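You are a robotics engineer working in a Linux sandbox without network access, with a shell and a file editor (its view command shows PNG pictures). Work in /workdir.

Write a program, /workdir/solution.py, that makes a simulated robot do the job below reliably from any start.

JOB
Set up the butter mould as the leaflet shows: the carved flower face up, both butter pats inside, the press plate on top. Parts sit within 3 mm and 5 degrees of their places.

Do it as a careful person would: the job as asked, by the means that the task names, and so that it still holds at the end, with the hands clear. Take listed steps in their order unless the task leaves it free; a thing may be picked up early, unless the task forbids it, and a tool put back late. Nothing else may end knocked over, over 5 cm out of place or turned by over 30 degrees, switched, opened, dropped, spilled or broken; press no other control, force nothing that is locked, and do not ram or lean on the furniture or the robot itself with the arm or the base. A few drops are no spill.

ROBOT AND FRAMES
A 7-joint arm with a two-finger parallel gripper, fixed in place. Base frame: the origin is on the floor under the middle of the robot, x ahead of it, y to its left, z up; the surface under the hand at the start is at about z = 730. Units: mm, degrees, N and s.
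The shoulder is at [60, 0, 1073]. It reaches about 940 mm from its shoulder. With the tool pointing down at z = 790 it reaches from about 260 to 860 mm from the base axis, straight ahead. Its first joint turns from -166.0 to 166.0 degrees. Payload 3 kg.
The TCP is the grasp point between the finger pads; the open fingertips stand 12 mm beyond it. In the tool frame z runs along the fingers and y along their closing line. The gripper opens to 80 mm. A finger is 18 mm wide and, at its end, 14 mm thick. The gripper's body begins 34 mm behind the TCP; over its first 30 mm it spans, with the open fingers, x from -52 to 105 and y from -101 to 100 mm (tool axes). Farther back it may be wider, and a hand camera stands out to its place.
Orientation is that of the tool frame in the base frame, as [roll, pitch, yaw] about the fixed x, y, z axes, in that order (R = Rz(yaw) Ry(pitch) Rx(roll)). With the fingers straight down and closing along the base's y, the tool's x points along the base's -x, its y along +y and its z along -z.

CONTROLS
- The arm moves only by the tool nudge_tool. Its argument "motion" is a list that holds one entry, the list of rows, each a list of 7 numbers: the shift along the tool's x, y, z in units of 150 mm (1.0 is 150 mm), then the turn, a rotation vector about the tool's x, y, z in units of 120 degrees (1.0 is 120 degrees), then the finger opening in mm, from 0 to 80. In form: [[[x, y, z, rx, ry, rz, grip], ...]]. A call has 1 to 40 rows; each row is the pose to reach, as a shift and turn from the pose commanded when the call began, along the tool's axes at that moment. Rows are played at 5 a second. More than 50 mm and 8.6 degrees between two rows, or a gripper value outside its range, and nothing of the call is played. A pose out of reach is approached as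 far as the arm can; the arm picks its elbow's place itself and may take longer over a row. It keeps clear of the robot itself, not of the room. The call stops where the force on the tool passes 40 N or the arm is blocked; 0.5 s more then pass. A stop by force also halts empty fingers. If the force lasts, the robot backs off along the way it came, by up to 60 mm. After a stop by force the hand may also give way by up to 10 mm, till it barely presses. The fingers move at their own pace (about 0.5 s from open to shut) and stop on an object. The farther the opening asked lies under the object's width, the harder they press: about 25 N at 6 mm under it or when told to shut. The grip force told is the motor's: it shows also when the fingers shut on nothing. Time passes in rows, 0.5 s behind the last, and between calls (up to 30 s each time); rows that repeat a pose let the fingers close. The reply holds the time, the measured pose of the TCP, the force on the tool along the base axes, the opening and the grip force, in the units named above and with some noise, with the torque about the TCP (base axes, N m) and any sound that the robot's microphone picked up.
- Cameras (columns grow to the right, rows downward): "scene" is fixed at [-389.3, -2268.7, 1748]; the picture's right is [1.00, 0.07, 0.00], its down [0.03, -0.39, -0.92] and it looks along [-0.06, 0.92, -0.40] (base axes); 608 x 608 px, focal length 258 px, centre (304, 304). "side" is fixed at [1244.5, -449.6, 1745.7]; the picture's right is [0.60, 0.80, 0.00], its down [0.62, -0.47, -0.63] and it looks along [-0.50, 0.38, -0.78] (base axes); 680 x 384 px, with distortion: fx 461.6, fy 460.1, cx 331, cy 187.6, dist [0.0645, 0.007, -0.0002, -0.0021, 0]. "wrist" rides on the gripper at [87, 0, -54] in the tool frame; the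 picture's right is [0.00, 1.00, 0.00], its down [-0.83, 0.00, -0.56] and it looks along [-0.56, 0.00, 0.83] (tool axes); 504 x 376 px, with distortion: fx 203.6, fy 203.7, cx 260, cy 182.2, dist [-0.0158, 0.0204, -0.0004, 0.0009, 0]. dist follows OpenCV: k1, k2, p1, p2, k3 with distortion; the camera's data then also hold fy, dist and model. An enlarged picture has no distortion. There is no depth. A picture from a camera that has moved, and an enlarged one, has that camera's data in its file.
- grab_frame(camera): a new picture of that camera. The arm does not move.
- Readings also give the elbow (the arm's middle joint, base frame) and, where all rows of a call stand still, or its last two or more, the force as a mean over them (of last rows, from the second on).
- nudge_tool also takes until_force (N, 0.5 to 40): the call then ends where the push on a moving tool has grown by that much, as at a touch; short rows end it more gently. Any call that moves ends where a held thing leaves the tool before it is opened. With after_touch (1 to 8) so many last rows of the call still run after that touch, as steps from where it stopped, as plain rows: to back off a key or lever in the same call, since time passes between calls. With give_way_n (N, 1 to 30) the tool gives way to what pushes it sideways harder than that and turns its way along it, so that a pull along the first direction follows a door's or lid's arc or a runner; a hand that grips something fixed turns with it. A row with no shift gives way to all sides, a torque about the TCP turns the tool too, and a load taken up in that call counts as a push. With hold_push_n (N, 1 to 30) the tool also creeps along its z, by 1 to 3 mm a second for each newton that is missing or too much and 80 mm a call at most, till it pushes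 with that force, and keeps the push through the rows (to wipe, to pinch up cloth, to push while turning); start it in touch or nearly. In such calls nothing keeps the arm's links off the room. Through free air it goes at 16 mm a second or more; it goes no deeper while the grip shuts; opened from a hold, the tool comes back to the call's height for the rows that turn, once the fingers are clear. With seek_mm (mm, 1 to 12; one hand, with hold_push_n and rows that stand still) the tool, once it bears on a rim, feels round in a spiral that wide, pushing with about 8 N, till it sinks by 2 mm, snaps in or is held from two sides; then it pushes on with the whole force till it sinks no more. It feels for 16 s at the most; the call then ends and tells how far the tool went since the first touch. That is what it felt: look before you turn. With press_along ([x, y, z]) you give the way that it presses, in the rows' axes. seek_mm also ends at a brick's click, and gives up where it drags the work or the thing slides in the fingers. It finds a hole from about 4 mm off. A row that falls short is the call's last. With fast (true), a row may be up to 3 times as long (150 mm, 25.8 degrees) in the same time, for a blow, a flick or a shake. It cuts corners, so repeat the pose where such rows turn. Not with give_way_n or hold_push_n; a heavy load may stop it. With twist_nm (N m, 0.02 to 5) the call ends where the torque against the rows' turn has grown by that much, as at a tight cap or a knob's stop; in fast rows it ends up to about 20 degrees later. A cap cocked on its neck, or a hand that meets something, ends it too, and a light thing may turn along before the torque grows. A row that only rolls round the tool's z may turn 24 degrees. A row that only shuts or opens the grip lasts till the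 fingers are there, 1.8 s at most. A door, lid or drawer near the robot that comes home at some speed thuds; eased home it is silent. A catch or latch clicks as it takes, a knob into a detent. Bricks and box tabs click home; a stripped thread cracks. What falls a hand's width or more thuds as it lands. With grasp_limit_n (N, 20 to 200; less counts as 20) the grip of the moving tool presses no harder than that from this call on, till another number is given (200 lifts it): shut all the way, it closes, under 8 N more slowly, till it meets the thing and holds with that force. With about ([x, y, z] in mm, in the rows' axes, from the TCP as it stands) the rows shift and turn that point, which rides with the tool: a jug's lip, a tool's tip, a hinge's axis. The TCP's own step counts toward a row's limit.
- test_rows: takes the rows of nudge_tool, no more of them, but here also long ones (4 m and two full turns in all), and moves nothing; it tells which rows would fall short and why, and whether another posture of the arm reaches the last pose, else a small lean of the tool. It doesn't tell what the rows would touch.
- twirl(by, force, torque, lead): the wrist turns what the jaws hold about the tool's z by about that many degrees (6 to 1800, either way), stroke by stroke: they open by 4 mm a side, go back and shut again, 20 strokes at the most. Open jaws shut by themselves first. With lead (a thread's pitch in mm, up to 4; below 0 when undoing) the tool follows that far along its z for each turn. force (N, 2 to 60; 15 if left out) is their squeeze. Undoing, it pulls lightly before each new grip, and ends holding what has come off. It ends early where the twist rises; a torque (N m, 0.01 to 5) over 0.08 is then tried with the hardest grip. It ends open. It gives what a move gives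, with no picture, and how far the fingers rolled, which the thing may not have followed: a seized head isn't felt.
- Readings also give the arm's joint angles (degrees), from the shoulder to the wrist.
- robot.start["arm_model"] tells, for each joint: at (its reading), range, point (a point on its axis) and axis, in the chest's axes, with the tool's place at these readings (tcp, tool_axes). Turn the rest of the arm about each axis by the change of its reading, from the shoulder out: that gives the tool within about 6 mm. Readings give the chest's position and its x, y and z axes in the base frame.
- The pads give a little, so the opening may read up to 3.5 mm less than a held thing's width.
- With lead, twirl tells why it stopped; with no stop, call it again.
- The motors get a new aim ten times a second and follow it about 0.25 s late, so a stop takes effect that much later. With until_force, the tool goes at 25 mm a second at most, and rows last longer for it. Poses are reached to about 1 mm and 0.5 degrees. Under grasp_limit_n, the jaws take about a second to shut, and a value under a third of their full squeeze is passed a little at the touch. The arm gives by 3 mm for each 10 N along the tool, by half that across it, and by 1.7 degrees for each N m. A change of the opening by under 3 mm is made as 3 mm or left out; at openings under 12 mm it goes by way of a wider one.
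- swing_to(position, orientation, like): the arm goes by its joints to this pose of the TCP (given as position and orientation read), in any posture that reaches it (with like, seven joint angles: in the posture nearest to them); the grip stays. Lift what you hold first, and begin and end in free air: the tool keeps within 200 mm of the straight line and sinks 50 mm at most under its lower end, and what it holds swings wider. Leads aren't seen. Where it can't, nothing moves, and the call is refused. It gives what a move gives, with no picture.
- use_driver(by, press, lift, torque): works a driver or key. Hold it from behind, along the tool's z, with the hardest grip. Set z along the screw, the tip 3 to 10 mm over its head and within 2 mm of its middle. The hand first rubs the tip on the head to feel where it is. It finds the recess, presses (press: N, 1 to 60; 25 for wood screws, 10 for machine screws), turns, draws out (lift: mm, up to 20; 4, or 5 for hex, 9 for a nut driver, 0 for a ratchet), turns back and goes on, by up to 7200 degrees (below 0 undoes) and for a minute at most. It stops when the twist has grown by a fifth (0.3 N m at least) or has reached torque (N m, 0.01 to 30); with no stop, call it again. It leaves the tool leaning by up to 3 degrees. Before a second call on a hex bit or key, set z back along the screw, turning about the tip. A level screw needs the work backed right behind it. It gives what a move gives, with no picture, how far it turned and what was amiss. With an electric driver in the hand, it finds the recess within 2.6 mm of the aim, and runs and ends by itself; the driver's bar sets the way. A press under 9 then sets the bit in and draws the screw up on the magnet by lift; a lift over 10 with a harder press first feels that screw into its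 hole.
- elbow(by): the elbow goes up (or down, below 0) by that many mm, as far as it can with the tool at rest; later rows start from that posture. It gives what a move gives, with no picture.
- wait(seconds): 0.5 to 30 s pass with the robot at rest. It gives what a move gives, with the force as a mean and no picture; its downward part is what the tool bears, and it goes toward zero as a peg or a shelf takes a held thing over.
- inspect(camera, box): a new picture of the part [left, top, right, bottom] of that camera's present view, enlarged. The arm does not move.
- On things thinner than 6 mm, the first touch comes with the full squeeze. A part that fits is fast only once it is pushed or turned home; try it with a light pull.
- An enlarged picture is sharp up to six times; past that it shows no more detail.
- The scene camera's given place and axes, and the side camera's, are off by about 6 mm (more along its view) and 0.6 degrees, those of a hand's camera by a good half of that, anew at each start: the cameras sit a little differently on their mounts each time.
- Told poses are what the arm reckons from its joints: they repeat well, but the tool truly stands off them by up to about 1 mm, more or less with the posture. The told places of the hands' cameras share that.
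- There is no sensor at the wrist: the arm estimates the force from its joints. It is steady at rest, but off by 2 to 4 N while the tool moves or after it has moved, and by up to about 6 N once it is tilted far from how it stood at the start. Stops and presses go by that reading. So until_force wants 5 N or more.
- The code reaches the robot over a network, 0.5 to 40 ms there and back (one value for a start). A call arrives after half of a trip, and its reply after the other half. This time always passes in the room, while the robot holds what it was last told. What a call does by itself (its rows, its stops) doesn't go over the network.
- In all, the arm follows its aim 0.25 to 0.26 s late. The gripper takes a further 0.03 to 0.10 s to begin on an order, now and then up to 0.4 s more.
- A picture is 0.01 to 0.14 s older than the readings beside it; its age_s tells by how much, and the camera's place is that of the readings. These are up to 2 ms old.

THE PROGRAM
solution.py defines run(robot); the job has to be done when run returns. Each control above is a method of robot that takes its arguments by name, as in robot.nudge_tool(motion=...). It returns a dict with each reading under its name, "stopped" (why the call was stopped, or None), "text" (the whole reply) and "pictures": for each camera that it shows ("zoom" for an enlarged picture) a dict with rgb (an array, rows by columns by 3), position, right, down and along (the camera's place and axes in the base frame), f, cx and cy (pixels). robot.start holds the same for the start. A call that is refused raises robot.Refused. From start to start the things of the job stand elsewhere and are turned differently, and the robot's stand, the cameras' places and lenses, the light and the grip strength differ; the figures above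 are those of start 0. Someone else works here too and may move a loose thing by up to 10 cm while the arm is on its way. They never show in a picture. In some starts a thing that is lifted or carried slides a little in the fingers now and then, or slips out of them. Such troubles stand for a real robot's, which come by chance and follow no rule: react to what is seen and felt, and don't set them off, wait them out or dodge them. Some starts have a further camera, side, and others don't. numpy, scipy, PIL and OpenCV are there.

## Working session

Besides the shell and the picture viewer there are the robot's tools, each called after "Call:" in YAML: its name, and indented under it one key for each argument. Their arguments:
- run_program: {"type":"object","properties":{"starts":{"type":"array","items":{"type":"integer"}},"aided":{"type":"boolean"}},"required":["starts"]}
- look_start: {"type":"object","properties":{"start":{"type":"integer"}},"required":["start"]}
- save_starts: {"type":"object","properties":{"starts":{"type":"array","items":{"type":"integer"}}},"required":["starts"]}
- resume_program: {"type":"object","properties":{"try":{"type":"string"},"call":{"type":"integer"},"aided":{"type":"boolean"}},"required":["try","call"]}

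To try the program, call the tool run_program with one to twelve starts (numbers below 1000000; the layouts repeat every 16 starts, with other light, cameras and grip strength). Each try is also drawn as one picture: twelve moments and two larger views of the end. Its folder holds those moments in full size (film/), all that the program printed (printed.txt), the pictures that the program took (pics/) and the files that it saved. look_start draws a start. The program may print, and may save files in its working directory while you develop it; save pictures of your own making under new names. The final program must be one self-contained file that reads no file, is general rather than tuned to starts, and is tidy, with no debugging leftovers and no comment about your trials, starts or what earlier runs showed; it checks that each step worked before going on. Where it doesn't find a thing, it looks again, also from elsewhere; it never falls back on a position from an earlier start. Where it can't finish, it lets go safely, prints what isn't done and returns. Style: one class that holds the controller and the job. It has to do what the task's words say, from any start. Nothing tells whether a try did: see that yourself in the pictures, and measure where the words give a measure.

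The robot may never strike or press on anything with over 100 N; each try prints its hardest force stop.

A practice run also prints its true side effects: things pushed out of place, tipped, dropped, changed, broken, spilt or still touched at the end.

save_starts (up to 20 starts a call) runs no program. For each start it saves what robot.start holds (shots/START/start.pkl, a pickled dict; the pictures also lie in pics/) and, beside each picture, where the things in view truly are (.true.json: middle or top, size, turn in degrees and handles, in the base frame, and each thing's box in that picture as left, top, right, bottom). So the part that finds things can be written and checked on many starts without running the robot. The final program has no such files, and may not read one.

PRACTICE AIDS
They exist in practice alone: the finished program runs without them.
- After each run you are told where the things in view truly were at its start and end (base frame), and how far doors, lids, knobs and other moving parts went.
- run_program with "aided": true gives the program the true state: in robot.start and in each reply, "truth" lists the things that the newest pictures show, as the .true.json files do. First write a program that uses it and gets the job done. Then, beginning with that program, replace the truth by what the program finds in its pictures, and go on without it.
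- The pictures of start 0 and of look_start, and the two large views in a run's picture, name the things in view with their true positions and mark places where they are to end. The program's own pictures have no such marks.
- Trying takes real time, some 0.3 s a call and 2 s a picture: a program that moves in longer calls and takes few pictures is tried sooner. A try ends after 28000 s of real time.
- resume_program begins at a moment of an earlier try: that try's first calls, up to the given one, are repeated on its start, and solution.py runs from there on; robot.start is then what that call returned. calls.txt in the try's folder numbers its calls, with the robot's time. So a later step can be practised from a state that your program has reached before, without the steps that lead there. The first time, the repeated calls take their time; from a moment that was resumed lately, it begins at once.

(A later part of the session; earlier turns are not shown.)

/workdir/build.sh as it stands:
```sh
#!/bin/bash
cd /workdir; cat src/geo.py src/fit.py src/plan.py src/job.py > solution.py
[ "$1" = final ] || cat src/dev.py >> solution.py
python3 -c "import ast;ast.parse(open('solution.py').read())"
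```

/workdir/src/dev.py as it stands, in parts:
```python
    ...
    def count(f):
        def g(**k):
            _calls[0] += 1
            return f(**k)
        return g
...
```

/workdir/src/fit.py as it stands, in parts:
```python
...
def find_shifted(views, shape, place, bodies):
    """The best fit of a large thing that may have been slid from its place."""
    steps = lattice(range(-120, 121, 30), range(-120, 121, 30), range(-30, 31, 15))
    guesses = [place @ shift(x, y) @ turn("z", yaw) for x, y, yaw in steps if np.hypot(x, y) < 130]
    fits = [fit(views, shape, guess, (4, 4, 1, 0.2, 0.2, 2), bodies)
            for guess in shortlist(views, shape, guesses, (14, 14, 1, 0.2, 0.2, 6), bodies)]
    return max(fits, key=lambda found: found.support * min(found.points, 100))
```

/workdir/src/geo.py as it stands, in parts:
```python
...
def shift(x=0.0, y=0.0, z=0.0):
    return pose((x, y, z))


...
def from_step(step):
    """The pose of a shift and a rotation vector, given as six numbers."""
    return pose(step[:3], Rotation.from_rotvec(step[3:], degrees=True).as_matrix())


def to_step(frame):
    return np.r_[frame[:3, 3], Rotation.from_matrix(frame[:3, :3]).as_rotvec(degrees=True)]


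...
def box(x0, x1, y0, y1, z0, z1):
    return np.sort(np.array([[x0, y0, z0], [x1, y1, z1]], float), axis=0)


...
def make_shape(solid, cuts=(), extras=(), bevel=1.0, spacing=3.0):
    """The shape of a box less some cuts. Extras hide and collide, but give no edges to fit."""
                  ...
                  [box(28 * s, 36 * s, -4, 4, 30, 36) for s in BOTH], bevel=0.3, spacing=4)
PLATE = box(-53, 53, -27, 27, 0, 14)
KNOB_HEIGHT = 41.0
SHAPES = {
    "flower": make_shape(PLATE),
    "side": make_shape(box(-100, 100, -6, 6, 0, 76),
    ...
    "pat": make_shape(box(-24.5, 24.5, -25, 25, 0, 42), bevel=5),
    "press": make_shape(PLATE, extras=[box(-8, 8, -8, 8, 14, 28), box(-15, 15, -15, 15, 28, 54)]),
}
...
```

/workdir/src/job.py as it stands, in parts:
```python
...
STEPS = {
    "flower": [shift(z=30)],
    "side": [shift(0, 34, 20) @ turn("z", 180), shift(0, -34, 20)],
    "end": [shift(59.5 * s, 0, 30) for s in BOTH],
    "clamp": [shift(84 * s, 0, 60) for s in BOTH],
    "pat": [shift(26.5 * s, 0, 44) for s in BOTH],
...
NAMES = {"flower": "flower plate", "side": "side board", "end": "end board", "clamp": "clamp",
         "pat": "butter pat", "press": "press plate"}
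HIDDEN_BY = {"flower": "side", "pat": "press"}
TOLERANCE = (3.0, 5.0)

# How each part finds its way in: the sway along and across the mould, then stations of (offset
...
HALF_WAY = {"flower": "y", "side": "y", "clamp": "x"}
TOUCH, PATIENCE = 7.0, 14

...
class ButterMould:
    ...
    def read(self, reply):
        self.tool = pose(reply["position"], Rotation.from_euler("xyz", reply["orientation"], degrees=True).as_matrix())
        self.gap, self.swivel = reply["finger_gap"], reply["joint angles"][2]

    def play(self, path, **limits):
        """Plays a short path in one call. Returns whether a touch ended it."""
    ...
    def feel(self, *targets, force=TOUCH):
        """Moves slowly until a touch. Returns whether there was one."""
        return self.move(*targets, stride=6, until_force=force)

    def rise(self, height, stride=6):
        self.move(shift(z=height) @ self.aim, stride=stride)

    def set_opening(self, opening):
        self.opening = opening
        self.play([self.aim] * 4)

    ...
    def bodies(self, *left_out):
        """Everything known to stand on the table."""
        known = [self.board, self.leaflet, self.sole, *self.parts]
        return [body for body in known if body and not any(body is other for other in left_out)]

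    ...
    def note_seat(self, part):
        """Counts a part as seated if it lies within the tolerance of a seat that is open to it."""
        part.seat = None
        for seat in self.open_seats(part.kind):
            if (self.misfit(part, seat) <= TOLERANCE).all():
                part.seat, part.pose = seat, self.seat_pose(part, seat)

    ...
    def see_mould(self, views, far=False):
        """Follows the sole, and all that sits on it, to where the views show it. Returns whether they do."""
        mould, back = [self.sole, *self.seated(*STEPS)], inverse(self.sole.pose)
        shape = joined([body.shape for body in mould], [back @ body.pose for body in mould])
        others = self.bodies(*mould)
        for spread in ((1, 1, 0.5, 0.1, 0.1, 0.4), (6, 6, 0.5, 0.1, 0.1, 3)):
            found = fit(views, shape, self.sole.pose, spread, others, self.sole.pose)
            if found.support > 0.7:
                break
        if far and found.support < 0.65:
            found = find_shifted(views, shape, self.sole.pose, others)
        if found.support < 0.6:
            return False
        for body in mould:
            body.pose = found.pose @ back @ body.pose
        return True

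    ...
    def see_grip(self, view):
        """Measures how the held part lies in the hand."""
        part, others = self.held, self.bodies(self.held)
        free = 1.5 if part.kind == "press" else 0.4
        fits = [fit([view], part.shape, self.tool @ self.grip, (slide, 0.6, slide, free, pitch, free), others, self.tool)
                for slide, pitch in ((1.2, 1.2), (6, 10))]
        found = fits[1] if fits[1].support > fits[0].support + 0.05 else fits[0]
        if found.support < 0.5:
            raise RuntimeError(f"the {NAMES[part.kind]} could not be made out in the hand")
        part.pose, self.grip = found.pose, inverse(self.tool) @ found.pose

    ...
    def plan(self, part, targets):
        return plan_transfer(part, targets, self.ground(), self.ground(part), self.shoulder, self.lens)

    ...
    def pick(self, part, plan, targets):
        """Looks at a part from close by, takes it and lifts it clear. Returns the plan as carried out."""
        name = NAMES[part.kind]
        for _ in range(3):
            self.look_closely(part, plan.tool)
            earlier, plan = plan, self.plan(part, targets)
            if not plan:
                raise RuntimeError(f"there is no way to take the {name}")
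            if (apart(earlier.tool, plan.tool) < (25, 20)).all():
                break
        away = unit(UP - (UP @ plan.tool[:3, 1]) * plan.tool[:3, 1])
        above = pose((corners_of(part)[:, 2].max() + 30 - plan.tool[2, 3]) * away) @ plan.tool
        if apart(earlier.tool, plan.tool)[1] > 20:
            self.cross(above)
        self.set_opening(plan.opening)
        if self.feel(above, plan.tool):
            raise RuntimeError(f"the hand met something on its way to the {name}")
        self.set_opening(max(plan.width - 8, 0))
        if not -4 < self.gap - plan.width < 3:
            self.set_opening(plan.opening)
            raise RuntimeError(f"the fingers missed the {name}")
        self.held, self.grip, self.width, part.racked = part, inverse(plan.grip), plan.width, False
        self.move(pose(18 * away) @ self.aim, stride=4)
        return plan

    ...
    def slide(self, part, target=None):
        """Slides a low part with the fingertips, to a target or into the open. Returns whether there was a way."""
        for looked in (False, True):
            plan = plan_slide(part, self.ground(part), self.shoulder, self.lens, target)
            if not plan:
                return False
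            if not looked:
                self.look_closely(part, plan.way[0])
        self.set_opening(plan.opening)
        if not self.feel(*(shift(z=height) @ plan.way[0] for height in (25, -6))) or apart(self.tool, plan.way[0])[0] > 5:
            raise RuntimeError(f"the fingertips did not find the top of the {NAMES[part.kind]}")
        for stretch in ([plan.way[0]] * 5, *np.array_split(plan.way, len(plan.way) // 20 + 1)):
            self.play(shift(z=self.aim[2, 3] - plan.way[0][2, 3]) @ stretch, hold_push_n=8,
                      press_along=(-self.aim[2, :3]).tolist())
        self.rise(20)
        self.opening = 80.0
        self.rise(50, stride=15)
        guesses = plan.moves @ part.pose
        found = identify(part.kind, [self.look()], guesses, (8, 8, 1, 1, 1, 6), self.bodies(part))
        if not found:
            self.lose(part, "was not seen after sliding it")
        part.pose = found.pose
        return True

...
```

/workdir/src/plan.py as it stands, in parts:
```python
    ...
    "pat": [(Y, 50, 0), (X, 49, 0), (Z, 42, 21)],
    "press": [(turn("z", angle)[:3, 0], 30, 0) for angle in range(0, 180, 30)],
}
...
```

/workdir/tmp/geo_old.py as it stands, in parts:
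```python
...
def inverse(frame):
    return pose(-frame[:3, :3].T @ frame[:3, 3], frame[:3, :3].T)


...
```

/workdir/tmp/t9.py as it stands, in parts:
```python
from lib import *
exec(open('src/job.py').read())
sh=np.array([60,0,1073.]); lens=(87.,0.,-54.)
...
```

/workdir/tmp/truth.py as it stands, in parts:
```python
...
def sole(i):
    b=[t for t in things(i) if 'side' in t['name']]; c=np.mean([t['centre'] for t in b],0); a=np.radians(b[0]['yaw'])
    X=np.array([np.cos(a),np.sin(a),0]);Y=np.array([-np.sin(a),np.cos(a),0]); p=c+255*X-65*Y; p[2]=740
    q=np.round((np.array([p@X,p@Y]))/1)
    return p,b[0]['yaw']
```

```bash
cd /workdir && python3 - <<'E'
import re
def sub(f,a,b,n=1):
    s=open(f).read(); assert s.count(a)>=1,(f,a); open(f,'w').write(s.replace(a,b) if n==0 else s.replace(a,b,n))
sub('src/geo.py','''PLATE = box(-53, 53, -27, 27, 0, 14)
KNOB_HEIGHT = 41.0''','''KNOB_HEIGHT = 42.0''')
sub('src/geo.py','"flower": make_shape(PLATE),','"flower": make_shape(box(-53, 53, -27, 27, 0, 14)),')
sub('src/geo.py','''    "press": make_shape(PLATE, extras=[box(-8, 8, -8, 8, 14, 28), box(-15, 15, -15, 15, 28, 54)]),''',
'''    "press": make_shape(box(-53, 53, -27, 27, 2, 16),
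                        extras=[box(-45, 45, -19, 19, 0, 2), box(-8, 8, -8, 8, 16, 28), box(-16, 16, -16, 16, 28, 54)]),''')
sub('src/plan.py','[:3, 0], 30, 0) for angle','[:3, 0], 32, 0) for angle')
sub('src/job.py','''        self.set_opening(max(plan.width - 8, 0))''','''        self.set_opening(plan.width - (SOFT_SQUEEZE if part.kind == "pat" else FIRM_SQUEEZE))''')
sub('src/job.py','''TOUCH, PATIENCE = 7.0, 14''','''FIRM_SQUEEZE, SOFT_SQUEEZE = 8.0, 3.0
TOUCH, PATIENCE = 7.0, 14''')
sub('src/job.py','''        free = 1.5 if part.kind == "press" else 0.4
        fits = [fit([view], part.shape, self.tool''','''        shape, free = part.shape, 1.5 if part.kind == "press" else 0.4
        if part.kind == "pat":
            give = np.abs(self.grip[1, :3]) * (self.width - self.gap - 0.3) / 2
            shape = make_shape(shape.bounds + [give, -give], bevel=shape.bevel)
        fits = [fit([view], shape, self.tool''')
sub('src/job.py','''        others = self.bodies(*mould)
        for spread in ((1, 1, 0.5, 0.1, 0.1, 0.4), (6, 6, 0.5, 0.1, 0.1, 3)):
            found = fit(views, shape, self.sole.pose, spread, others, self.sole.pose)
            if found.support > 0.7:
                break
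        if far and found.support < 0.65:
            found = find_shifted(views, shape, self.sole.pose, others)
''','''        others = self.bodies(*mould)
        flat = self.board.pose @ from_step(to_step(inverse(self.board.pose) @ self.sole.pose) * [1, 1, 0, 0, 0, 1])
        for spread in ((1, 1, 0.5, 0.1, 0.1, 0.4), (6, 6, 0.5, 0.1, 0.1, 3)):
            found = fit(views, shape, flat, spread, others, flat)
            if found.support > 0.7:
                break
        if far and found.support < 0.65:
            found = find_shifted(views, shape, flat, others)
''')
sub('src/job.py','''TOLERANCE = (3.0, 5.0)
''','''
# How far a part may seem to be from its seat, in mm and degrees. Slots hold all but the last two in place.
TOLERANCE = {**dict.fromkeys(STEPS, (3.6, 4.5)), "pat": (2.3, 4.0), "press": (2.8, 4.0)}
''')
sub('src/job.py','<= TOLERANCE).all()','<= TOLERANCE[part.kind]).all()')
E
grep -n "fit#.* board \|fit#.* mould" runs/015_start7/log.txt | cut -c1-170 | head -70
```

```text
25:      fit#7 board v 1..7 [660.31 140.7  739.72  -0.     0.   -90.07] d [ 4.3   5.31 -0.09 -0.   -0.   -0.07] s=0.88 e=0.48 n=358
150:      fit#65 mould v [18] d [ 0.13  0.22  0.34  0.01 -0.04  0.03] s=0.99 e=0.25 n=102
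155:      fit#68 mould v [19] d [ 0.12 -0.06 -0.04  0.02 -0.03 -0.01] s=0.99 e=0.23 n=103
160:      fit#71 mould v [20] d [-0.39  0.1  -0.16  0.06 -0.05  0.05] s=0.99 e=0.22 n=151
166:      fit#74 mould v [21] d [-0.12  0.32 -0.1   0.03 -0.05 -0.04] s=0.99 e=0.25 n=124
179:      fit#75 mould v [22, 23] d [ 0.21 -0.49  0.11  0.04 -0.01 -0.02] s=0.98 e=0.25 n=460
201:      fit#81 mould v [25] d [-0.5   0.42 -0.04 -0.08 -0.07 -0.03] s=1.00 e=0.29 n=188
206:      fit#84 mould v [26] d [ 0.1  -0.12  0.24 -0.08 -0.03 -0.  ] s=1.00 e=0.26 n=181
211:      fit#87 mould v [27] d [-0.16 -0.13 -0.03 -0.07  0.    0.01] s=0.99 e=0.23 n=190
218:      fit#90 mould v [28] d [ 0.33  0.03  0.02 -0.09  0.02  0.01] s=0.99 e=0.26 n=182
231:      fit#91 mould v [29, 30] d [ 0.11 -0.09 -0.02 -0.13 -0.06  0.  ] s=0.98 e=0.39 n=534
252:      fit#97 mould v [32] d [-0.05 -0.39 -0.24  0.1   0.1  -0.02] s=0.91 e=0.40 n=395
257:      fit#100 mould v [33] d [ 0.07  0.16  0.01  0.11  0.14 -0.06] s=0.94 e=0.34 n=351
262:      fit#103 mould v [34] d [ 0.12  0.22 -0.2   0.04  0.04 -0.06] s=0.92 e=0.34 n=305
269:      fit#106 mould v [35] d [ 0.13 -0.08  0.14  0.01  0.02 -0.08] s=0.93 e=0.33 n=258
282:      fit#107 mould v [36, 37] d [-0.33 -0.16  0.12  0.   -0.06  0.25] s=0.89 e=0.32 n=823
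305:      fit#113 mould v [39] d [ 0.18  0.36 -0.16  0.02  0.01 -0.03] s=0.90 e=0.33 n=634
312:      fit#118 mould v [40] d [ 0.22 -0.05  0.11  0.06  0.01 -0.01] s=0.91 e=0.29 n=630
319:      fit#123 mould v [41] d [-0.33  0.04  0.07  0.02  0.   -0.01] s=0.90 e=0.27 n=603
329:      fit#128 mould v [42] d [ 0.29 -0.09  0.17  0.08 -0.05  0.05] s=0.96 e=0.21 n=594
344:      fit#131 mould v [43, 44] d [-0.13  0.08 -0.2  -0.07 -0.07 -0.  ] s=0.94 e=0.28 n=1320
364:      fit#137 mould v [46] d [-0.02 -0.28  0.32 -0.01  0.    0.06] s=0.85 e=0.35 n=640
371:      fit#142 mould v [47] d [-0.15  0.01 -0.06  0.02  0.02  0.02] s=0.85 e=0.33 n=643
378:      fit#147 mould v [48] d [-0.16  0.16 -0.21  0.01  0.01 -0.02] s=0.84 e=0.31 n=615
388:      fit#152 mould v [49] d [-0.1  -0.05  0.06  0.03 -0.05  0.04] s=0.92 e=0.29 n=613
403:      fit#155 mould v [50, 51] d [-0.34 -0.04 -0.09  0.11 -0.07 -0.03] s=0.91 e=0.32 n=1207
426:      fit#160 mould v [53] d [ 0.28  0.1  -0.07  0.    0.03  0.07] s=0.91 e=0.32 n=569
433:      fit#165 mould v [54] d [ 0.02 -0.03  0.09 -0.02  0.   -0.  ] s=0.88 e=0.32 n=566
440:      fit#170 mould v [55] d [-0.12  0.38 -0.14  0.04  0.01 -0.03] s=0.87 e=0.31 n=554
453:      fit#175 mould v [56] d [ 0.17 -0.37 -0.19  0.13  0.04 -0.08] s=0.95 e=0.24 n=432
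468:      fit#178 mould v [57, 58] d [-0.13 -0.13  0.04  0.15 -0.04 -0.06] s=0.92 e=0.31 n=1068
487:      fit#183 mould v [60] d [ 0.11  0.12  0.25  0.08 -0.16 -0.05] s=0.90 e=0.30 n=536
494:      fit#188 mould v [61] d [ 0.01  0.16 -0.02  0.01 -0.08 -0.02] s=0.92 e=0.29 n=520
501:      fit#193 mould v [62] d [-0.07  0.18  0.22  0.02 -0.05 -0.  ] s=0.91 e=0.26 n=497
514:      fit#198 mould v [63] d [ 0.46  0.11 -0.34  0.    0.06 -0.13] s=0.91 e=0.26 n=380
529:      fit#201 mould v [64, 65] d [-0.05 -0.18 -0.09 -0.01 -0.06  0.03] s=0.90 e=0.33 n=1287
554:      fit#209 mould v [67] d [ 0.07  0.45 -0.18  0.04  0.02 -0.13] s=0.94 e=0.34 n=685
561:      fit#214 mould v [68] d [-0.06 -0.04 -0.51  0.02  0.02  0.05] s=0.91 e=0.33 n=610
568:      fit#219 mould v [69] d [-0.24 -0.03 -0.04  0.02  0.01 -0.02] s=0.89 e=0.31 n=593
575:      fit#224 mould v [70] d [ 0.14 -0.08  0.26 -0.01 -0.03 -0.03] s=0.91 e=0.30 n=572
590:      fit#227 mould v [71, 72] d [ 0.1  -0.28  0.16  0.16 -0.17  0.07] s=0.91 e=0.42 n=1502
604:      fit#229 mould v [73, 74, 75] d [ 0.11 -0.1   0.21  0.08  0.26  0.12] s=0.92 e=0.54 n=2268
661:      fit#246 mould v [81, 82] d [ 0.22  0.09  0.31 -0.12 -0.29  0.04] s=0.93 e=0.40 n=1384
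683:      fit#254 mould v [84] d [-0.13  0.47 -1.02  0.1   0.05 -0.11] s=0.89 e=0.37 n=648
690:      fit#259 mould v [85] d [-0.21  0.1  -0.12 -0.02  0.04  0.05] s=0.89 e=0.39 n=600
697:      fit#264 mould v [86] d [ 0.13 -0.15 -0.11 -0.05  0.05 -0.03] s=0.88 e=0.39 n=569
704:      fit#269 mould v [87] d [ 0.05 -0.16  0.04 -0.03  0.03 -0.02] s=0.88 e=0.37 n=543
712:      fit#274 mould v [88] d [0.04 0.07 0.34 0.03 0.02 0.01] s=0.89 e=0.37 n=590
719:      fit#279 mould v [89] d [-0.1  -0.35 -0.24  0.    0.05  0.04] s=0.87 e=0.39 n=565
726:      fit#284 mould v [90] d [-0.13  0.18 -0.19  0.04  0.03  0.07] s=0.88 e=0.38 n=551
741:      fit#287 mould v [91, 92] d [ 0.08 -0.06  0.44  0.04 -0.05 -0.09] s=0.91 e=0.40 n=1367
762:      fit#293 mould v [94] d [-0.42  0.11  0.44  0.03 -0.01  0.04] s=0.89 e=0.42 n=538
769:      fit#298 mould v [95] d [ 0.01  0.2   0.06  0.03  0.04 -0.05] s=0.88 e=0.42 n=512
776:      fit#303 mould v [96] d [-0.24 -0.16  0.15  0.02  0.1   0.01] s=0.87 e=0.38 n=497
784:      fit#308 mould v [97] d [-0.67  0.44 -0.07  0.01  0.06  0.05] s=0.90 e=0.34 n=506
795:      fit#313 mould v [98] d [ 0.13 -0.4  -0.09 -0.02  0.03  0.01] s=0.84 e=0.42 n=504
802:      fit#318 mould v [99] d [-0.2   0.28  0.21 -0.03  0.03 -0.03] s=0.87 e=0.36 n=495
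810:      fit#323 mould v [100] d [-0.19  0.08 -0.19 -0.04  0.08  0.01] s=0.86 e=0.39 n=515
821:      fit#328 mould v [101] d [ 0.13  0.19 -0.28 -0.03 -0.02  0.02] s=0.84 e=0.43 n=505
828:      fit#333 mould v [102] d [-0.33 -0.   -0.16 -0.05  0.05 -0.01] s=0.85 e=0.38 n=492
836:      fit#338 mould v [103] d [ 0.08 -0.12  0.33  0.03  0.09  0.14] s=0.87 e=0.38 n=510
847:      fit#343 mould v [104] d [-0.16 -0.07 -0.1   0.02  0.   -0.02] s=0.84 e=0.44 n=505
854:      fit#348 mould v [105] d [ 0.18 -0.06  0.07  0.01  0.05  0.03] s=0.86 e=0.37 n=491
862:      fit#353 mould v [106] d [-0.33  0.68  0.01 -0.01  0.05  0.17] s=0.76 e=0.43 n=509
873:      fit#358 mould v [107] d [ 0.17  0.34 -0.52  0.03  0.01 -0.11] s=0.77 e=0.46 n=507
880:      fit#363 mould v [108] d [-0.25  0.06  0.11  0.07 -0.    0.04] s=0.73 e=0.44 n=491
888:      fit#368 mould v [109] d [ 0.23  0.66  0.1   0.11  0.07 -0.05] s=0.80 e=0.42 n=504
899:      fit#373 mould v [110] d [-0.19 -0.26 -0.07  0.1  -0.02  0.01] s=0.77 e=0.48 n=505
906:      fit#378 mould v [111] d [-0.2   0.13  0.29  0.07  0.02  0.04] s=0.76 e=0.43 n=488
914:      fit#383 mould v [112] d [ 0.14  0.74  0.01  0.11  0.06 -0.03] s=0.84 e=0.41 n=495
```

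```bash
cd /workdir && python3 - <<'E'
s=open('src/job.py').read()
a=s.index('''        if not self.feel(*(shift(z=height) @ plan.way[0] for height in (25, -6)))''')
b=s.index('''        self.rise(20)
        self.opening = 80.0''')
s=s[:a]+'''        if self.feel(*(shift(z=height) @ plan.way[0] for height in (25, 2.5))):
            raise RuntimeError(f"the hand met something on its way to the {NAMES[part.kind]}")
        for stretch in ([plan.way[0]] * 6, *np.array_split(plan.way, len(plan.way) // 20 + 1)):
            self.play(shift(z=self.aim[2, 3] - plan.way[0][2, 3]) @ stretch, press_along=(-self.aim[2, :3]).tolist(),
                      hold_push_n=SOFT_PUSH if part.kind == "pat" else FIRM_PUSH)
            if abs(self.tool[2, 3] - plan.way[0][2, 3]) > 6:
                break
'''+s[b:]
s=s.replace("FIRM_SQUEEZE, SOFT_SQUEEZE = 8.0, 3.0\n","FIRM_SQUEEZE, SOFT_SQUEEZE = 8.0, 3.0\nFIRM_PUSH, SOFT_PUSH = 8.0, 5.0\n")
open('src/job.py','w').write(s)
E
./build.sh; cat > tmp/brief.sh <<'E'
#!/bin/bash
grep -v "^    play\|^      fit" /workdir/runs/$1/log.txt | cut -c1-${2:-170} | grep -v "^> discover\|^< plan\|^> let_go\|^> lower\|^> insert\|^> pick\|^< insert\|^! advance\|^! build"
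E
chmod +x tmp/brief.sh
```

```text
(no output)
```

Call:
run_program:
  starts: [7,10,4,6]

```text
start 7: the program ran to its end; ended at 598 s after 327 calls; force stops 0; side effects: none; picture: runs/017_start7/film.png
truly, at the start (base frame, mm): carved flower plate middle [755.0, -39.0, 747.0], turned -180.0 degrees; grooved side board middle [687.0, 395.0, 780.0], turned -90.0 degrees; dark end board middle [585.0, 458.0, 775.0], turned -90.0 degrees; red clamp middle [510.0, -123.0, 761.0], turned -120.0 degrees; butter pat middle [483.0, -38.0, 751.0], turned -139.0 degrees; grooved side board middle [743.0, 395.0, 780.0], turned -90.0 degrees; dark end board middle [585.0, 402.0, 775.0], turned -90.0 degrees; red clamp middle [578.0, -244.0, 761.0], turned -139.0 degrees; butter pat middle [615.0, -158.0, 761.0], turned -84.0 degrees; knobbed press plate middle [736.0, -222.0, 767.0], turned 171.0 degrees; butter mould sole middle [650.0, 140.0, 758.0], turned -90.0 degrees; blue work board middle [660.0, 140.0, 743.0], turned -90.0 degrees
truly, at the end (base frame, mm): carved flower plate middle [650.0, 141.0, 777.0], turned -90.0 degrees; grooved side board middle [684.0, 141.0, 798.0], turned 90.0 degrees; dark end board middle [649.0, 82.0, 803.0], turned -90.0 degrees; red clamp middle [650.0, 224.0, 826.0], turned -90.0 degrees; butter pat middle [651.0, 167.0, 805.0], turned -90.0 degrees; grooved side board middle [615.0, 140.0, 798.0], turned -90.0 degrees; dark end board middle [649.0, 200.0, 803.0], turned -90.0 degrees; red clamp middle [650.0, 58.0, 826.0], turned -90.0 degrees; butter pat middle [651.0, 115.0, 805.0], turned -90.0 degrees; knobbed press plate middle [651.0, 141.0, 853.0], turned -90.0 degrees; butter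 mould sole middle [650.0, 140.0, 758.0], turned -90.0 degrees; blue work board middle [660.0, 140.0, 743.0], turned -90.0 degrees; butter mould leaflet middle [937.0, 135.0, 863.0], turned -90.0 degrees
The butter mould is set up.
views 90 cpu 63

start 10: the program ran to its end; ended at 487 s after 270 calls; force stops 0; side effects: none; picture: runs/017_start10/film.png
truly, at the start (base frame, mm): carved flower plate middle [787.0, -18.0, 747.0], turned 88.0 degrees; grooved side board middle [687.0, 345.0, 780.0], turned -90.0 degrees; dark end board middle [585.0, 408.0, 775.0], turned -90.0 degrees; red clamp middle [597.0, -184.0, 766.0], turned 94.0 degrees; butter pat middle [524.0, -58.0, 761.0], turned 82.0 degrees; grooved side board middle [743.0, 345.0, 780.0], turned -90.0 degrees; dark end board middle [585.0, 352.0, 775.0], turned -90.0 degrees; red clamp middle [613.0, -300.0, 761.0], turned -171.0 degrees; butter pat middle [722.0, -161.0, 761.0], turned -1.0 degrees; knobbed press plate middle [732.0, -282.0, 767.0], turned 169.0 degrees; butter mould sole middle [650.0, 90.0, 758.0], turned -90.0 degrees; blue work board middle [660.0, 90.0, 743.0], turned -90.0 degrees
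truly, at the end (base frame, mm): carved flower plate middle [649.0, 91.0, 777.0], turned 90.0 degrees; grooved side board middle [616.0, 91.0, 798.0], turned -90.0 degrees; dark end board middle [615.0, 258.0, 745.0], turned -165.0 degrees; red clamp middle [597.0, -184.0, 766.0], turned 94.0 degrees; butter pat middle [524.0, -58.0, 761.0], turned 82.0 degrees; grooved side board middle [685.0, 90.0, 798.0], turned 90.0 degrees; dark end board middle [650.0, 32.0, 803.0], turned -90.0 degrees; red clamp middle [613.0, -300.0, 761.0], turned -171.0 degrees; butter pat middle [722.0, -161.0, 761.0], turned -1.0 degrees; knobbed press plate middle [732.0, -282.0, 767.0], turned 169.0 degrees; butter mould sole middle [650.0, 90.0, 758.0], turned -90.0 degrees; blue work board middle [660.0, 90.0, 743.0], turned -90.0 degrees; butter mould leaflet middle [933.0, 91.0, 863.0], turned -90.0 degrees
Setback: the side board slipped out of the fingers.
Setback: the end board slipped out of the fingers.
Setback: there is no way to take the end board.
Setback: there is no way to take the end board.
Setback: there is no way to take the end board.
Not done: end board, clamp, butter pat, press plate
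views 73 cpu 74

start 4: the program ran to its end; ended at 295 s after 164 calls; force stops 0; side effects: none; picture: runs/017_start4/film.png
truly, at the start (base frame, mm): carved flower plate middle [850.0, -62.0, 747.0], turned 87.0 degrees; grooved side board middle [787.0, 395.0, 780.0], turned -90.0 degrees; dark end board middle [685.0, 458.0, 775.0], turned -90.0 degrees; red clamp middle [577.0, -64.0, 761.0], turned 129.0 degrees; butter pat middle [686.0, -130.0, 761.0], turned 83.0 degrees; grooved side board middle [843.0, 395.0, 780.0], turned -90.0 degrees; dark end board middle [685.0, 402.0, 775.0], turned -90.0 degrees; red clamp middle [681.0, -249.0, 761.0], turned -167.0 degrees; butter pat middle [755.0, -80.0, 761.0], turned -90.0 degrees; knobbed press plate middle [862.0, -220.0, 767.0], turned -82.0 degrees
truly, at the end (base frame, mm): carved flower plate middle [850.0, -62.0, 747.0], turned 87.0 degrees; grooved side board middle [787.0, 395.0, 780.0], turned -90.0 degrees; dark end board middle [685.0, 458.0, 775.0], turned -90.0 degrees; red clamp middle [577.0, -64.0, 761.0], turned 129.0 degrees; butter pat middle [686.0, -130.0, 761.0], turned 83.0 degrees; grooved side board middle [843.0, 395.0, 780.0], turned -90.0 degrees; dark end board middle [685.0, 402.0, 775.0], turned -90.0 degrees; red clamp middle [681.0, -249.0, 761.0], turned -167.0 degrees; butter pat middle [755.0, -80.0, 761.0], turned -90.0 degrees; knobbed press plate middle [862.0, -220.0, 767.0], turned -82.0 degrees; butter mould sole middle [750.0, 140.0, 758.0], turned -90.0 degrees; butter mould leaflet middle [1023.0, 146.0, 863.0], turned -91.0 degrees; blue work board middle [760.0, 140.0, 743.0], turned -90.0 degrees; breakfast tray middle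 [585.0, -150.0, 580.0], turned -90.0 degrees
Setback: there is no way to take the flower plate.
Setback: there is no way to take the flower plate.
Setback: there is no way to take the flower plate.
Setback: there is no way to take the flower plate.
Setback: there is no way to take the flower plate.
Not done: flower plate, side board, end board, clamp, butter pat, press plate
views 46 cpu 39

start 6: the program ran to its end; ended at 631 s after 345 calls; force stops 0; side effects: none; picture: runs/017_start6/film.png
truly, at the start (base frame, mm): carved flower plate middle [728.0, -14.0, 747.0], turned 89.0 degrees; grooved side board middle [687.0, 445.0, 780.0], turned -90.0 degrees; dark end board middle [585.0, 508.0, 775.0], turned -90.0 degrees; red clamp middle [535.0, -107.0, 761.0], turned 117.0 degrees; butter pat middle [568.0, -20.0, 761.0], turned 11.0 degrees; grooved side board middle [743.0, 445.0, 780.0], turned -90.0 degrees; dark end board middle [585.0, 452.0, 775.0], turned -90.0 degrees; red clamp middle [620.0, -142.0, 766.0], turned -2.0 degrees; butter pat middle [655.0, -30.0, 761.0], turned -90.0 degrees; knobbed press plate middle [713.0, -195.0, 767.0], turned 61.0 degrees
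truly, at the end (base frame, mm): carved flower plate middle [651.0, 191.0, 777.0], turned 90.0 degrees; grooved side board middle [684.0, 191.0, 798.0], turned 90.0 degrees; dark end board middle [649.0, 132.0, 803.0], turned -90.0 degrees; red clamp middle [650.0, 275.0, 826.0], turned 90.0 degrees; butter pat middle [649.0, 219.0, 805.0], turned 90.0 degrees; grooved side board middle [615.0, 191.0, 798.0], turned -90.0 degrees; dark end board middle [649.0, 250.0, 803.0], turned -90.0 degrees; red clamp middle [650.0, 108.0, 826.0], turned 90.0 degrees; butter pat middle [652.0, 165.0, 805.0], turned -90.0 degrees; knobbed press plate middle [651.0, 192.0, 853.0], turned 90.0 degrees; butter mould sole middle [650.0, 190.0, 758.0], turned -90.0 degrees; blue work board middle [660.0, 190.0, 743.0], turned -90.0 degrees; butter mould leaflet middle [933.0, 94.0, 863.0], turned -92.0 degrees
truly, parts that move: pink tartlet box lid turns from 90 (shut) to 0 (open) degrees: 0 at the start, 0 to 0 on the way, 0 at the end
The butter mould is set up.
views 96 cpu 66
```

```bash
cd /workdir; tmp/brief.sh 017_start10 | head -150
```

```text
> build  t=0 call=0 cpu=0
> find_mould t=0 call=0 cpu=0
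< find_mould [649.49  89.37 740.86  -0.3    0.04 -89.83] E=[ 1.08  1.79 -7.61 -0.05  0.28  0.16] tint=[ 0.22 -0.32  4.36] board=[-0.37 10.02 -0.07  0.21  0.16 -0.01]
> survey t=33 call=23 cpu=5
< discover True [-254.87   37.29    3.24    0.04   -0.04   -0.22] s=0.94 c=0.85
< discover True [-254.89   93.25    3.26    0.1    -0.11   -0.25] s=0.91 c=0.87
< discover True [-317.84  -64.63    3.33    0.23    0.34    0.3 ] s=0.95 c=0.94
< discover True [-262.06  -64.81    3.29    0.22    0.18   -0.05] s=0.95 c=0.79
< discover True [250.22  71.44   0.14   0.28   0.03  88.65] s=1.00 c=0.85
< discover True [ 147.54 -126.25    0.21    0.43   -0.26  171.75] s=1.00 c=0.98
< discover True [385.7  -39.19  -4.61   5.52   7.    99.21] s=0.92 c=0.98
< discover True [ 272.99  -53.62    0.14   -0.49    0.23 -175.38] s=0.98 c=0.93
< discover True [107.46 136.3    0.58   0.35  -1.08 178.22] s=0.96 c=0.84
< discover True [ 370.92   81.36   -0.98    0.33    0.11 -100.92] s=0.96 c=0.92
< survey 
   side [-254.87   37.29    3.24    0.04   -0.04   -0.22] seat=None racked=True
   side [-254.89   93.25    3.26    0.1    -0.11   -0.25] seat=None racked=True
   end [-317.84  -64.63    3.33    0.23    0.34    0.3 ] seat=None racked=True
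   end [-262.06  -64.81    3.29    0.22    0.18   -0.05] seat=None racked=True
   pat [250.22  71.44   0.14   0.28   0.03  88.65] seat=None racked=False
   pat [ 147.54 -126.25    0.21    0.43   -0.26  171.75] seat=None racked=False
   clamp [385.7  -39.19  -4.61   5.52   7.    99.21] seat=None racked=False
   clamp [ 272.99  -53.62    0.14   -0.49    0.23 -175.38] seat=None racked=False
   flower [107.46 136.3    0.58   0.35  -1.08 178.22] seat=None racked=False
   press [ 370.92   81.36   -0.98    0.33    0.11 -100.92] seat=None racked=False
> advance flower t=89 call=57 cpu=23
> make_way flower t=89 call=57 cpu=24
> carry_aside flower  t=89 call=57 cpu=24
< carry_aside False
> slide flower t=89 call=57 cpu=26
< slide True [142.42 103.     1.21   0.28  -0.99 178.38]
> advance flower t=126 call=68 cpu=28
< pick gap=53.4 at [753.07 -52.99 741.32   0.1   -0.11  88.58]
< see_work seat [ 0.  0. 30.  0.  0. -0.] grip [-7.5   0.18 15.63  0.06 -2.47 -0.16]
< see_work seat [-0.  0. 30.  0. -0.  0.] grip [-8.19  0.14 15.31  0.04 -2.6  -0.13]
< see_work seat [ 0.  0. 30.  0. -0. -0.] grip [-7.63  0.16 14.91  0.08 -2.71 -0.04]
< see_work seat [ 0. -0. 30.  0.  0. -0.] grip [-7.61  0.26 14.88  0.11 -2.91 -0.12]
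< lower True [  -0.09   -0.39   30.66    0.06    0.02 -179.86]
> check_placed flower 0 t=158 call=88 cpu=30
< misfit flower [1.36 0.29]
> advance side t=161 call=92 cpu=30
< pick gap=12.0 at [742.55 344.38 742.87  -0.04  -0.03 -89.86]
! insert: RuntimeError('the side board slipped out of the fingers')
> free_hand t=176 call=99 cpu=33
> build  t=179 call=101 cpu=33
> check_mould t=179 call=101 cpu=33
< misfit flower [1.28 1.61]
> survey  t=194 call=110 cpu=34
< discover True [-254.04   94.45    1.98    0.13   -0.2    -0.09] s=0.94 c=0.86
< survey 
   side [-254.3    37.83    2.97   -0.14   -0.12   -0.03] seat=None racked=True
   end [-317.71  -63.55    2.76    0.47    0.65    0.4 ] seat=None racked=True
   end [-261.67  -64.33    4.36   -0.12    0.51    0.29] seat=None racked=True
   pat [250.67  71.54  -0.1    0.02   0.13  88.63] seat=None racked=False
   pat [ 147.91 -126.11    0.59    0.25    0.07  171.73] seat=None racked=False
   clamp [386.12 -39.16  -4.15   5.26   7.12  99.17] seat=None racked=False
   clamp [ 273.39  -53.53    0.45   -0.35   -0.13 -175.4 ] seat=None racked=False
   flower [  0.   0.  30.  -0.   0. 180.] seat=0 racked=False
   press [ 371.38   81.41   -1.04    0.26   -0.17 -100.94] seat=None racked=False
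   side [-254.04   94.45    1.98    0.13   -0.2    -0.09] seat=None racked=True
> advance side t=211 call=121 cpu=36
< pick gap=12.0 at [686.84 344.52 742.79  -0.05  -0.1  -89.87]
< see_work seat [  0. -34.  20.  -0.   0.   0.] grip [  0.79  -0.5   66.49  -0.39  -0.07 179.64]
< see_work seat [  0. -34.  20.   0.   0.  -0.] grip [  0.9   -0.35  66.43  -0.49  -0.09 179.61]
< see_work seat [  0. -34.  20.   0.  -0.   0.] grip [  0.82  -0.42  66.2   -0.29  -0.16 179.69]
< see_work seat [  0. -34.  20.   0.  -0.   0.] grip [  0.85  -0.07  66.36  -0.15  -0.17 179.68]
< lower True [ -0.56 -34.48  20.35  -0.21   0.04   0.02]
> check_placed side 1 t=248 call=141 cpu=39
< misfit side [1.03 0.98]
> advance side t=251 call=145 cpu=39
< pick gap=11.7 at [743.09 344.54 742.85  -0.05  -0.02 -89.85]
< see_work seat [ -0.  34.  20.  -0.   0. 180.] grip [  1.25   0.42  78.73   2.33  -0.12 179.62]
< see_work seat [  0.  34.  20.  -0.   0. 180.] grip [  1.98   0.25  79.38   1.83   0.02 179.7 ]
< see_work seat [  0.  34.  20.   0.  -0. 180.] grip [  1.7    0.36  79.61   1.76   0.14 179.65]
< see_work seat [  0.  34.  20.  -0.   0. 180.] grip [  1.9    0.41  79.45   2.07   0.25 179.55]
< lower True [   1.14   34.91   20.15   -0.19    0.48 -179.91]
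> check_placed side 0 t=293 call=167 cpu=41
< misfit side [0.9 0.2]
> advance end t=298 call=171 cpu=42
< pick gap=10.0 at [585.15 407.03 742.76   0.     0.01 -89.66]
! insert: RuntimeError('the end board slipped out of the fingers')
> build  t=317 call=179 cpu=45
> check_mould t=317 call=179 cpu=45
< misfit side [0.43 0.25]
< misfit side [0.73 0.33]
> survey  t=330 call=188 cpu=46
< discover True [-134.43  -35.5     4.64 -127.03    0.14  127.18] s=0.89 c=0.93
< survey 
   side [  0. -34.  20.  -0.   0.  -0.] seat=1 racked=False
   end [-261.79  -64.74    3.78    0.04    0.45    0.33] seat=None racked=True
   pat [250.45  71.52   0.23   0.09  -0.04  88.67] seat=None racked=False
   pat [ 147.64 -125.61    0.75    0.42   -0.56  172.4 ] seat=None racked=False
   clamp [385.99 -39.07  -3.98   5.32   6.94  99.23] seat=None racked=False
   clamp [ 273.27  -53.53    0.46   -0.24    0.1  -175.36] seat=None racked=False
   flower [  0.  -0.  30.  -0.   0. 180.] seat=0 racked=False
   press [ 371.16   81.48   -0.56    0.42   -0.08 -100.9 ] seat=None racked=False
   side [  0.  34.  20.  -0.   0. 180.] seat=0 racked=False
   end [-134.43  -35.5     4.64 -127.03    0.14  127.18] seat=None racked=False
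> advance end t=347 call=198 cpu=51
< pick gap=10.0 at [585.18 350.98 742.74   0.01   0.02 -89.49]
< see_work seat [59.59  0.09 30.    0.    0.   -0.64] grip [-0.78 -0.72 53.8   1.1  -0.66 89.85]
< see_work seat [59.64  0.12 30.    0.    0.   -0.59] grip [-0.94 -0.78 53.79  1.28 -0.55 89.84]
< see_work seat [59.57  0.16 30.    0.    0.   -0.68] grip [-0.81 -1.08 53.65  1.5  -0.58 89.82]
< see_work seat [59.21  0.26 30.   -0.    0.   -0.33] grip [-0.87 -1.21 53.45  1.19 -0.29 89.88]
< lower True [58.88  0.83 30.15  0.01  0.05 -0.61]
> check_placed end 0 t=398 call=220 cpu=54
< misfit end [1.67 0.26]
> advance end t=402 call=224 cpu=55
> make_way end t=402 call=224 cpu=55
> carry_aside end  t=402 call=224 cpu=55
< carry_aside False
> carry_aside end  t=402 call=224 cpu=56
< carry_aside False
> slide end t=402 call=224 cpu=57
< slide False [-134.19  -35.74    4.95 -126.85    0.01  127.38]
! make_way: RuntimeError('there is no way to take the end board')
> build  t=402 call=224 cpu=59
> check_mould t=402 call=224 cpu=59
< misfit side [0.49 0.25]
< misfit end [2.14 2.82]
< misfit side [0.64 0.75]
> survey  t=421 call=234 cpu=61
< survey 
   side [  0. -34.  20.   0.   0.   0.] seat=1 racked=False
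   end [59.5  0.  30.   0.   0.   0. ] seat=0 racked=False
   pat [250.56  71.78  -0.33   0.28   0.    88.71] seat=None racked=False
   pat [ 147.84 -125.87   -0.02    0.76    0.25  172.15] seat=None racked=False
   clamp [386.15 -38.72  -5.06   5.51   6.97  99.27] seat=None racked=False
   clamp [ 273.45  -53.26   -0.35   -0.46    0.25 -175.32] seat=None racked=False
   flower [  0.  -0.  30.  -0.  -0. 180.] seat=0 racked=False
   press [ 371.25   81.82   -1.41    0.36    0.11 -100.86] seat=None racked=False
   side [  0.  34.  20.   0.  -0. 180.] seat=0 racked=False
   end [-134.19  -35.75    4.71 -125.88    0.52  128.54] seat=None racked=False
> advance end t=438 call=244 cpu=62
> make_way end t=438 call=244 cpu=62
> carry_aside end  t=438 call=244 cpu=62
< carry_aside False
> carry_aside end  t=438 call=244 cpu=64
< carry_aside False
> slide end t=438 call=244 cpu=64
< slide False [-134.19  -35.75    4.71 -125.88    0.52  128.54]
! make_way: RuntimeError('there is no way to take the end board')
> build  t=438 call=244 cpu=67
> check_mould t=438 call=244 cpu=67
< misfit side [0.35 0.15]
< misfit end [2.44 1.08]
< misfit side [0.63 0.68]
> survey  t=461 call=256 cpu=69
< survey 
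   side [ -0. -34.  20.   0.  -0.   0.] seat=1 racked=False
```

```bash
cd /workdir && tmp/brief.sh 017_start4 | head -60; grep -n "leaflet" runs/017_start4/log.txt | cut -c1-200
```

```text
> build  t=0 call=0 cpu=0
> find_mould t=0 call=0 cpu=0
< find_mould [749.52 139.97 739.58  -0.24  -0.03 -90.03] E=[-0.89 -0.12  1.3  -0.01  0.34  0.06] tint=[ 0.37 -0.4   4.3 ] board=[-0.2  10.07 -0.08  0.14  0.17  0.04]
> survey t=37 call=25 cpu=4
< discover True [-255.12   36.95    3.32    0.15    0.02    0.01] s=0.96 c=0.82
< discover True [-254.98   92.91    3.23    0.09   -0.11   -0.07] s=0.93 c=0.88
< discover True [-262.23  -65.28    3.16    0.1     0.12   -0.13] s=0.98 c=0.83
< discover True [-318.47  -65.22    3.09    0.12    0.23    0.08] s=0.95 c=0.97
< discover True [270.07 -64.11  -0.35   0.22  -0.25 173.02] s=1.00 c=0.94
< discover True [219.93   5.03  -0.03   0.19  -0.23 179.8 ] s=1.00 c=0.91
< discover True [385.8  -70.24  -5.26   5.78   6.34 102.06] s=0.93 c=0.98
< discover True [ 203.85 -171.08   -5.97    1.51    7.69 -141.19] s=0.92 c=0.92
< discover True [201.87  99.98  -0.07   0.27  -0.74 177.23] s=0.99 c=0.84
< discover True [ 359.78  112.15   -1.16    0.14    0.49 -172.05] s=0.92 c=0.95
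< survey 
   side [-255.12   36.95    3.32    0.15    0.02    0.01] seat=None racked=True
   side [-254.98   92.91    3.23    0.09   -0.11   -0.07] seat=None racked=True
   end [-262.23  -65.28    3.16    0.1     0.12   -0.13] seat=None racked=True
   end [-318.47  -65.22    3.09    0.12    0.23    0.08] seat=None racked=True
   pat [270.07 -64.11  -0.35   0.22  -0.25 173.02] seat=None racked=False
   pat [219.93   5.03  -0.03   0.19  -0.23 179.8 ] seat=None racked=False
   clamp [385.8  -70.24  -5.26   5.78   6.34 102.06] seat=None racked=False
   clamp [ 203.85 -171.08   -5.97    1.51    7.69 -141.19] seat=None racked=False
   flower [201.87  99.98  -0.07   0.27  -0.74 177.23] seat=None racked=False
   press [ 359.78  112.15   -1.16    0.14    0.49 -172.05] seat=None racked=False
> advance flower t=92 call=57 cpu=23
! pick: RuntimeError('there is no way to take the flower plate')
> free_hand t=112 call=60 cpu=24
> build  t=116 call=62 cpu=24
> check_mould t=116 call=62 cpu=24
> survey  t=132 call=72 cpu=25
< survey 
   side [-255.06   37.14    2.44    0.06   -0.11   -0.02] seat=None racked=True
   side [-254.87   93.1     2.26   -0.     -0.24   -0.1 ] seat=None racked=True
   end [-262.23  -65.09    2.42    0.01   -0.01   -0.17] seat=None racked=True
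   end [-318.47  -64.99    2.22    0.03    0.1     0.04] seat=None racked=True
   pat [270.22 -64.28   0.25  -0.7    0.04 172.89] seat=None racked=False
   pat [ 220.12    4.56    0.42    0.56   -0.84 -179.91] seat=None racked=False
   clamp [385.6  -70.31  -4.29   5.63   6.37 102.05] seat=None racked=False
   clamp [ 203.91 -171.09   -5.24    1.3     8.1  -141.2 ] seat=None racked=False
   flower [202.05 100.18  -0.32   0.45  -2.07 177.26] seat=None racked=False
   press [ 360.01  112.23   -0.97    0.86    1.26 -172.23] seat=None racked=False
> advance flower t=151 call=83 cpu=26
! pick: RuntimeError('there is no way to take the flower plate')
> free_hand t=156 call=86 cpu=28
> build  t=161 call=88 cpu=28
> check_mould t=161 call=88 cpu=28
> survey  t=176 call=97 cpu=29
< survey 
   side [-255.14   37.26    2.49    0.07   -0.1    -0.02] seat=None racked=True
   side [-254.97   93.23    2.33    0.01   -0.23   -0.1 ] seat=None racked=True
   end [-262.31  -64.96    2.47    0.02    0.01   -0.17] seat=None racked=True
   end [-318.55  -64.87    2.28    0.04    0.12    0.05] seat=None racked=True
   pat [269.98 -64.16   0.14  -0.3   -0.1  173.  ] seat=None racked=False
   pat [ 220.      4.73    0.26    0.76   -0.58 -179.95] seat=None racked=False
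   clamp [386.23 -69.95  -5.75   6.08   5.81 102.03] seat=None racked=False
   clamp [ 203.74 -171.06   -5.45    1.47    8.1  -141.23] seat=None racked=False
   flower [201.84 100.24  -0.26   0.46  -2.09 177.3 ] seat=None racked=False
   press [ 359.88  112.38   -1.05    1.14    1.29 -172.29] seat=None racked=False
> advance flower t=195 call=108 cpu=30
127:      fit#55 leaflet v 1..16 [-74.53 181.53  -9.29 -29.92   0.7   -1.29] d [ 5.83  1.22  0.89 -0.06  0.87 -1.18] s=0.68 e=0.56 n=695
128:      fit#56 leaflet v 1..16 [ -8.13 178.34  -7.24 -29.33   0.09  -1.93] d [32.23 -2.72  1.23  0.54  0.45 -1.94] s=0.93 e=0.45 n=741
129:      fit#57 leaflet v 1..16 [ -7.97 178.68  -7.76 -29.48   0.01  -2.05] d [-7.61 -2.17  0.94  0.39  0.4  -2.08] s=0.91 e=0.46 n=740
130:      fit#58 leaflet v 1..16 [ -8.51 177.41  -5.9  -29.21   0.67  -1.3 ] d [-48.17  -4.19   1.93   0.65   0.84  -1.19] s=0.98 e=0.45 n=737
131:      fit#59 leaflet v 1..16 [ 80.42 177.62  -9.8  -29.92   0.55  -1.32] d [ 0.78 -2.26 -1.15 -0.06  0.74 -1.25] s=0.65 e=0.58 n=710
132:      fit#60 leaflet v 1..16 [134.87 176.36  -9.81 -29.96   0.91  -0.77] d [15.23 -3.46 -1.67 -0.1   0.94 -0.63] s=0.74 e=0.58 n=706
```

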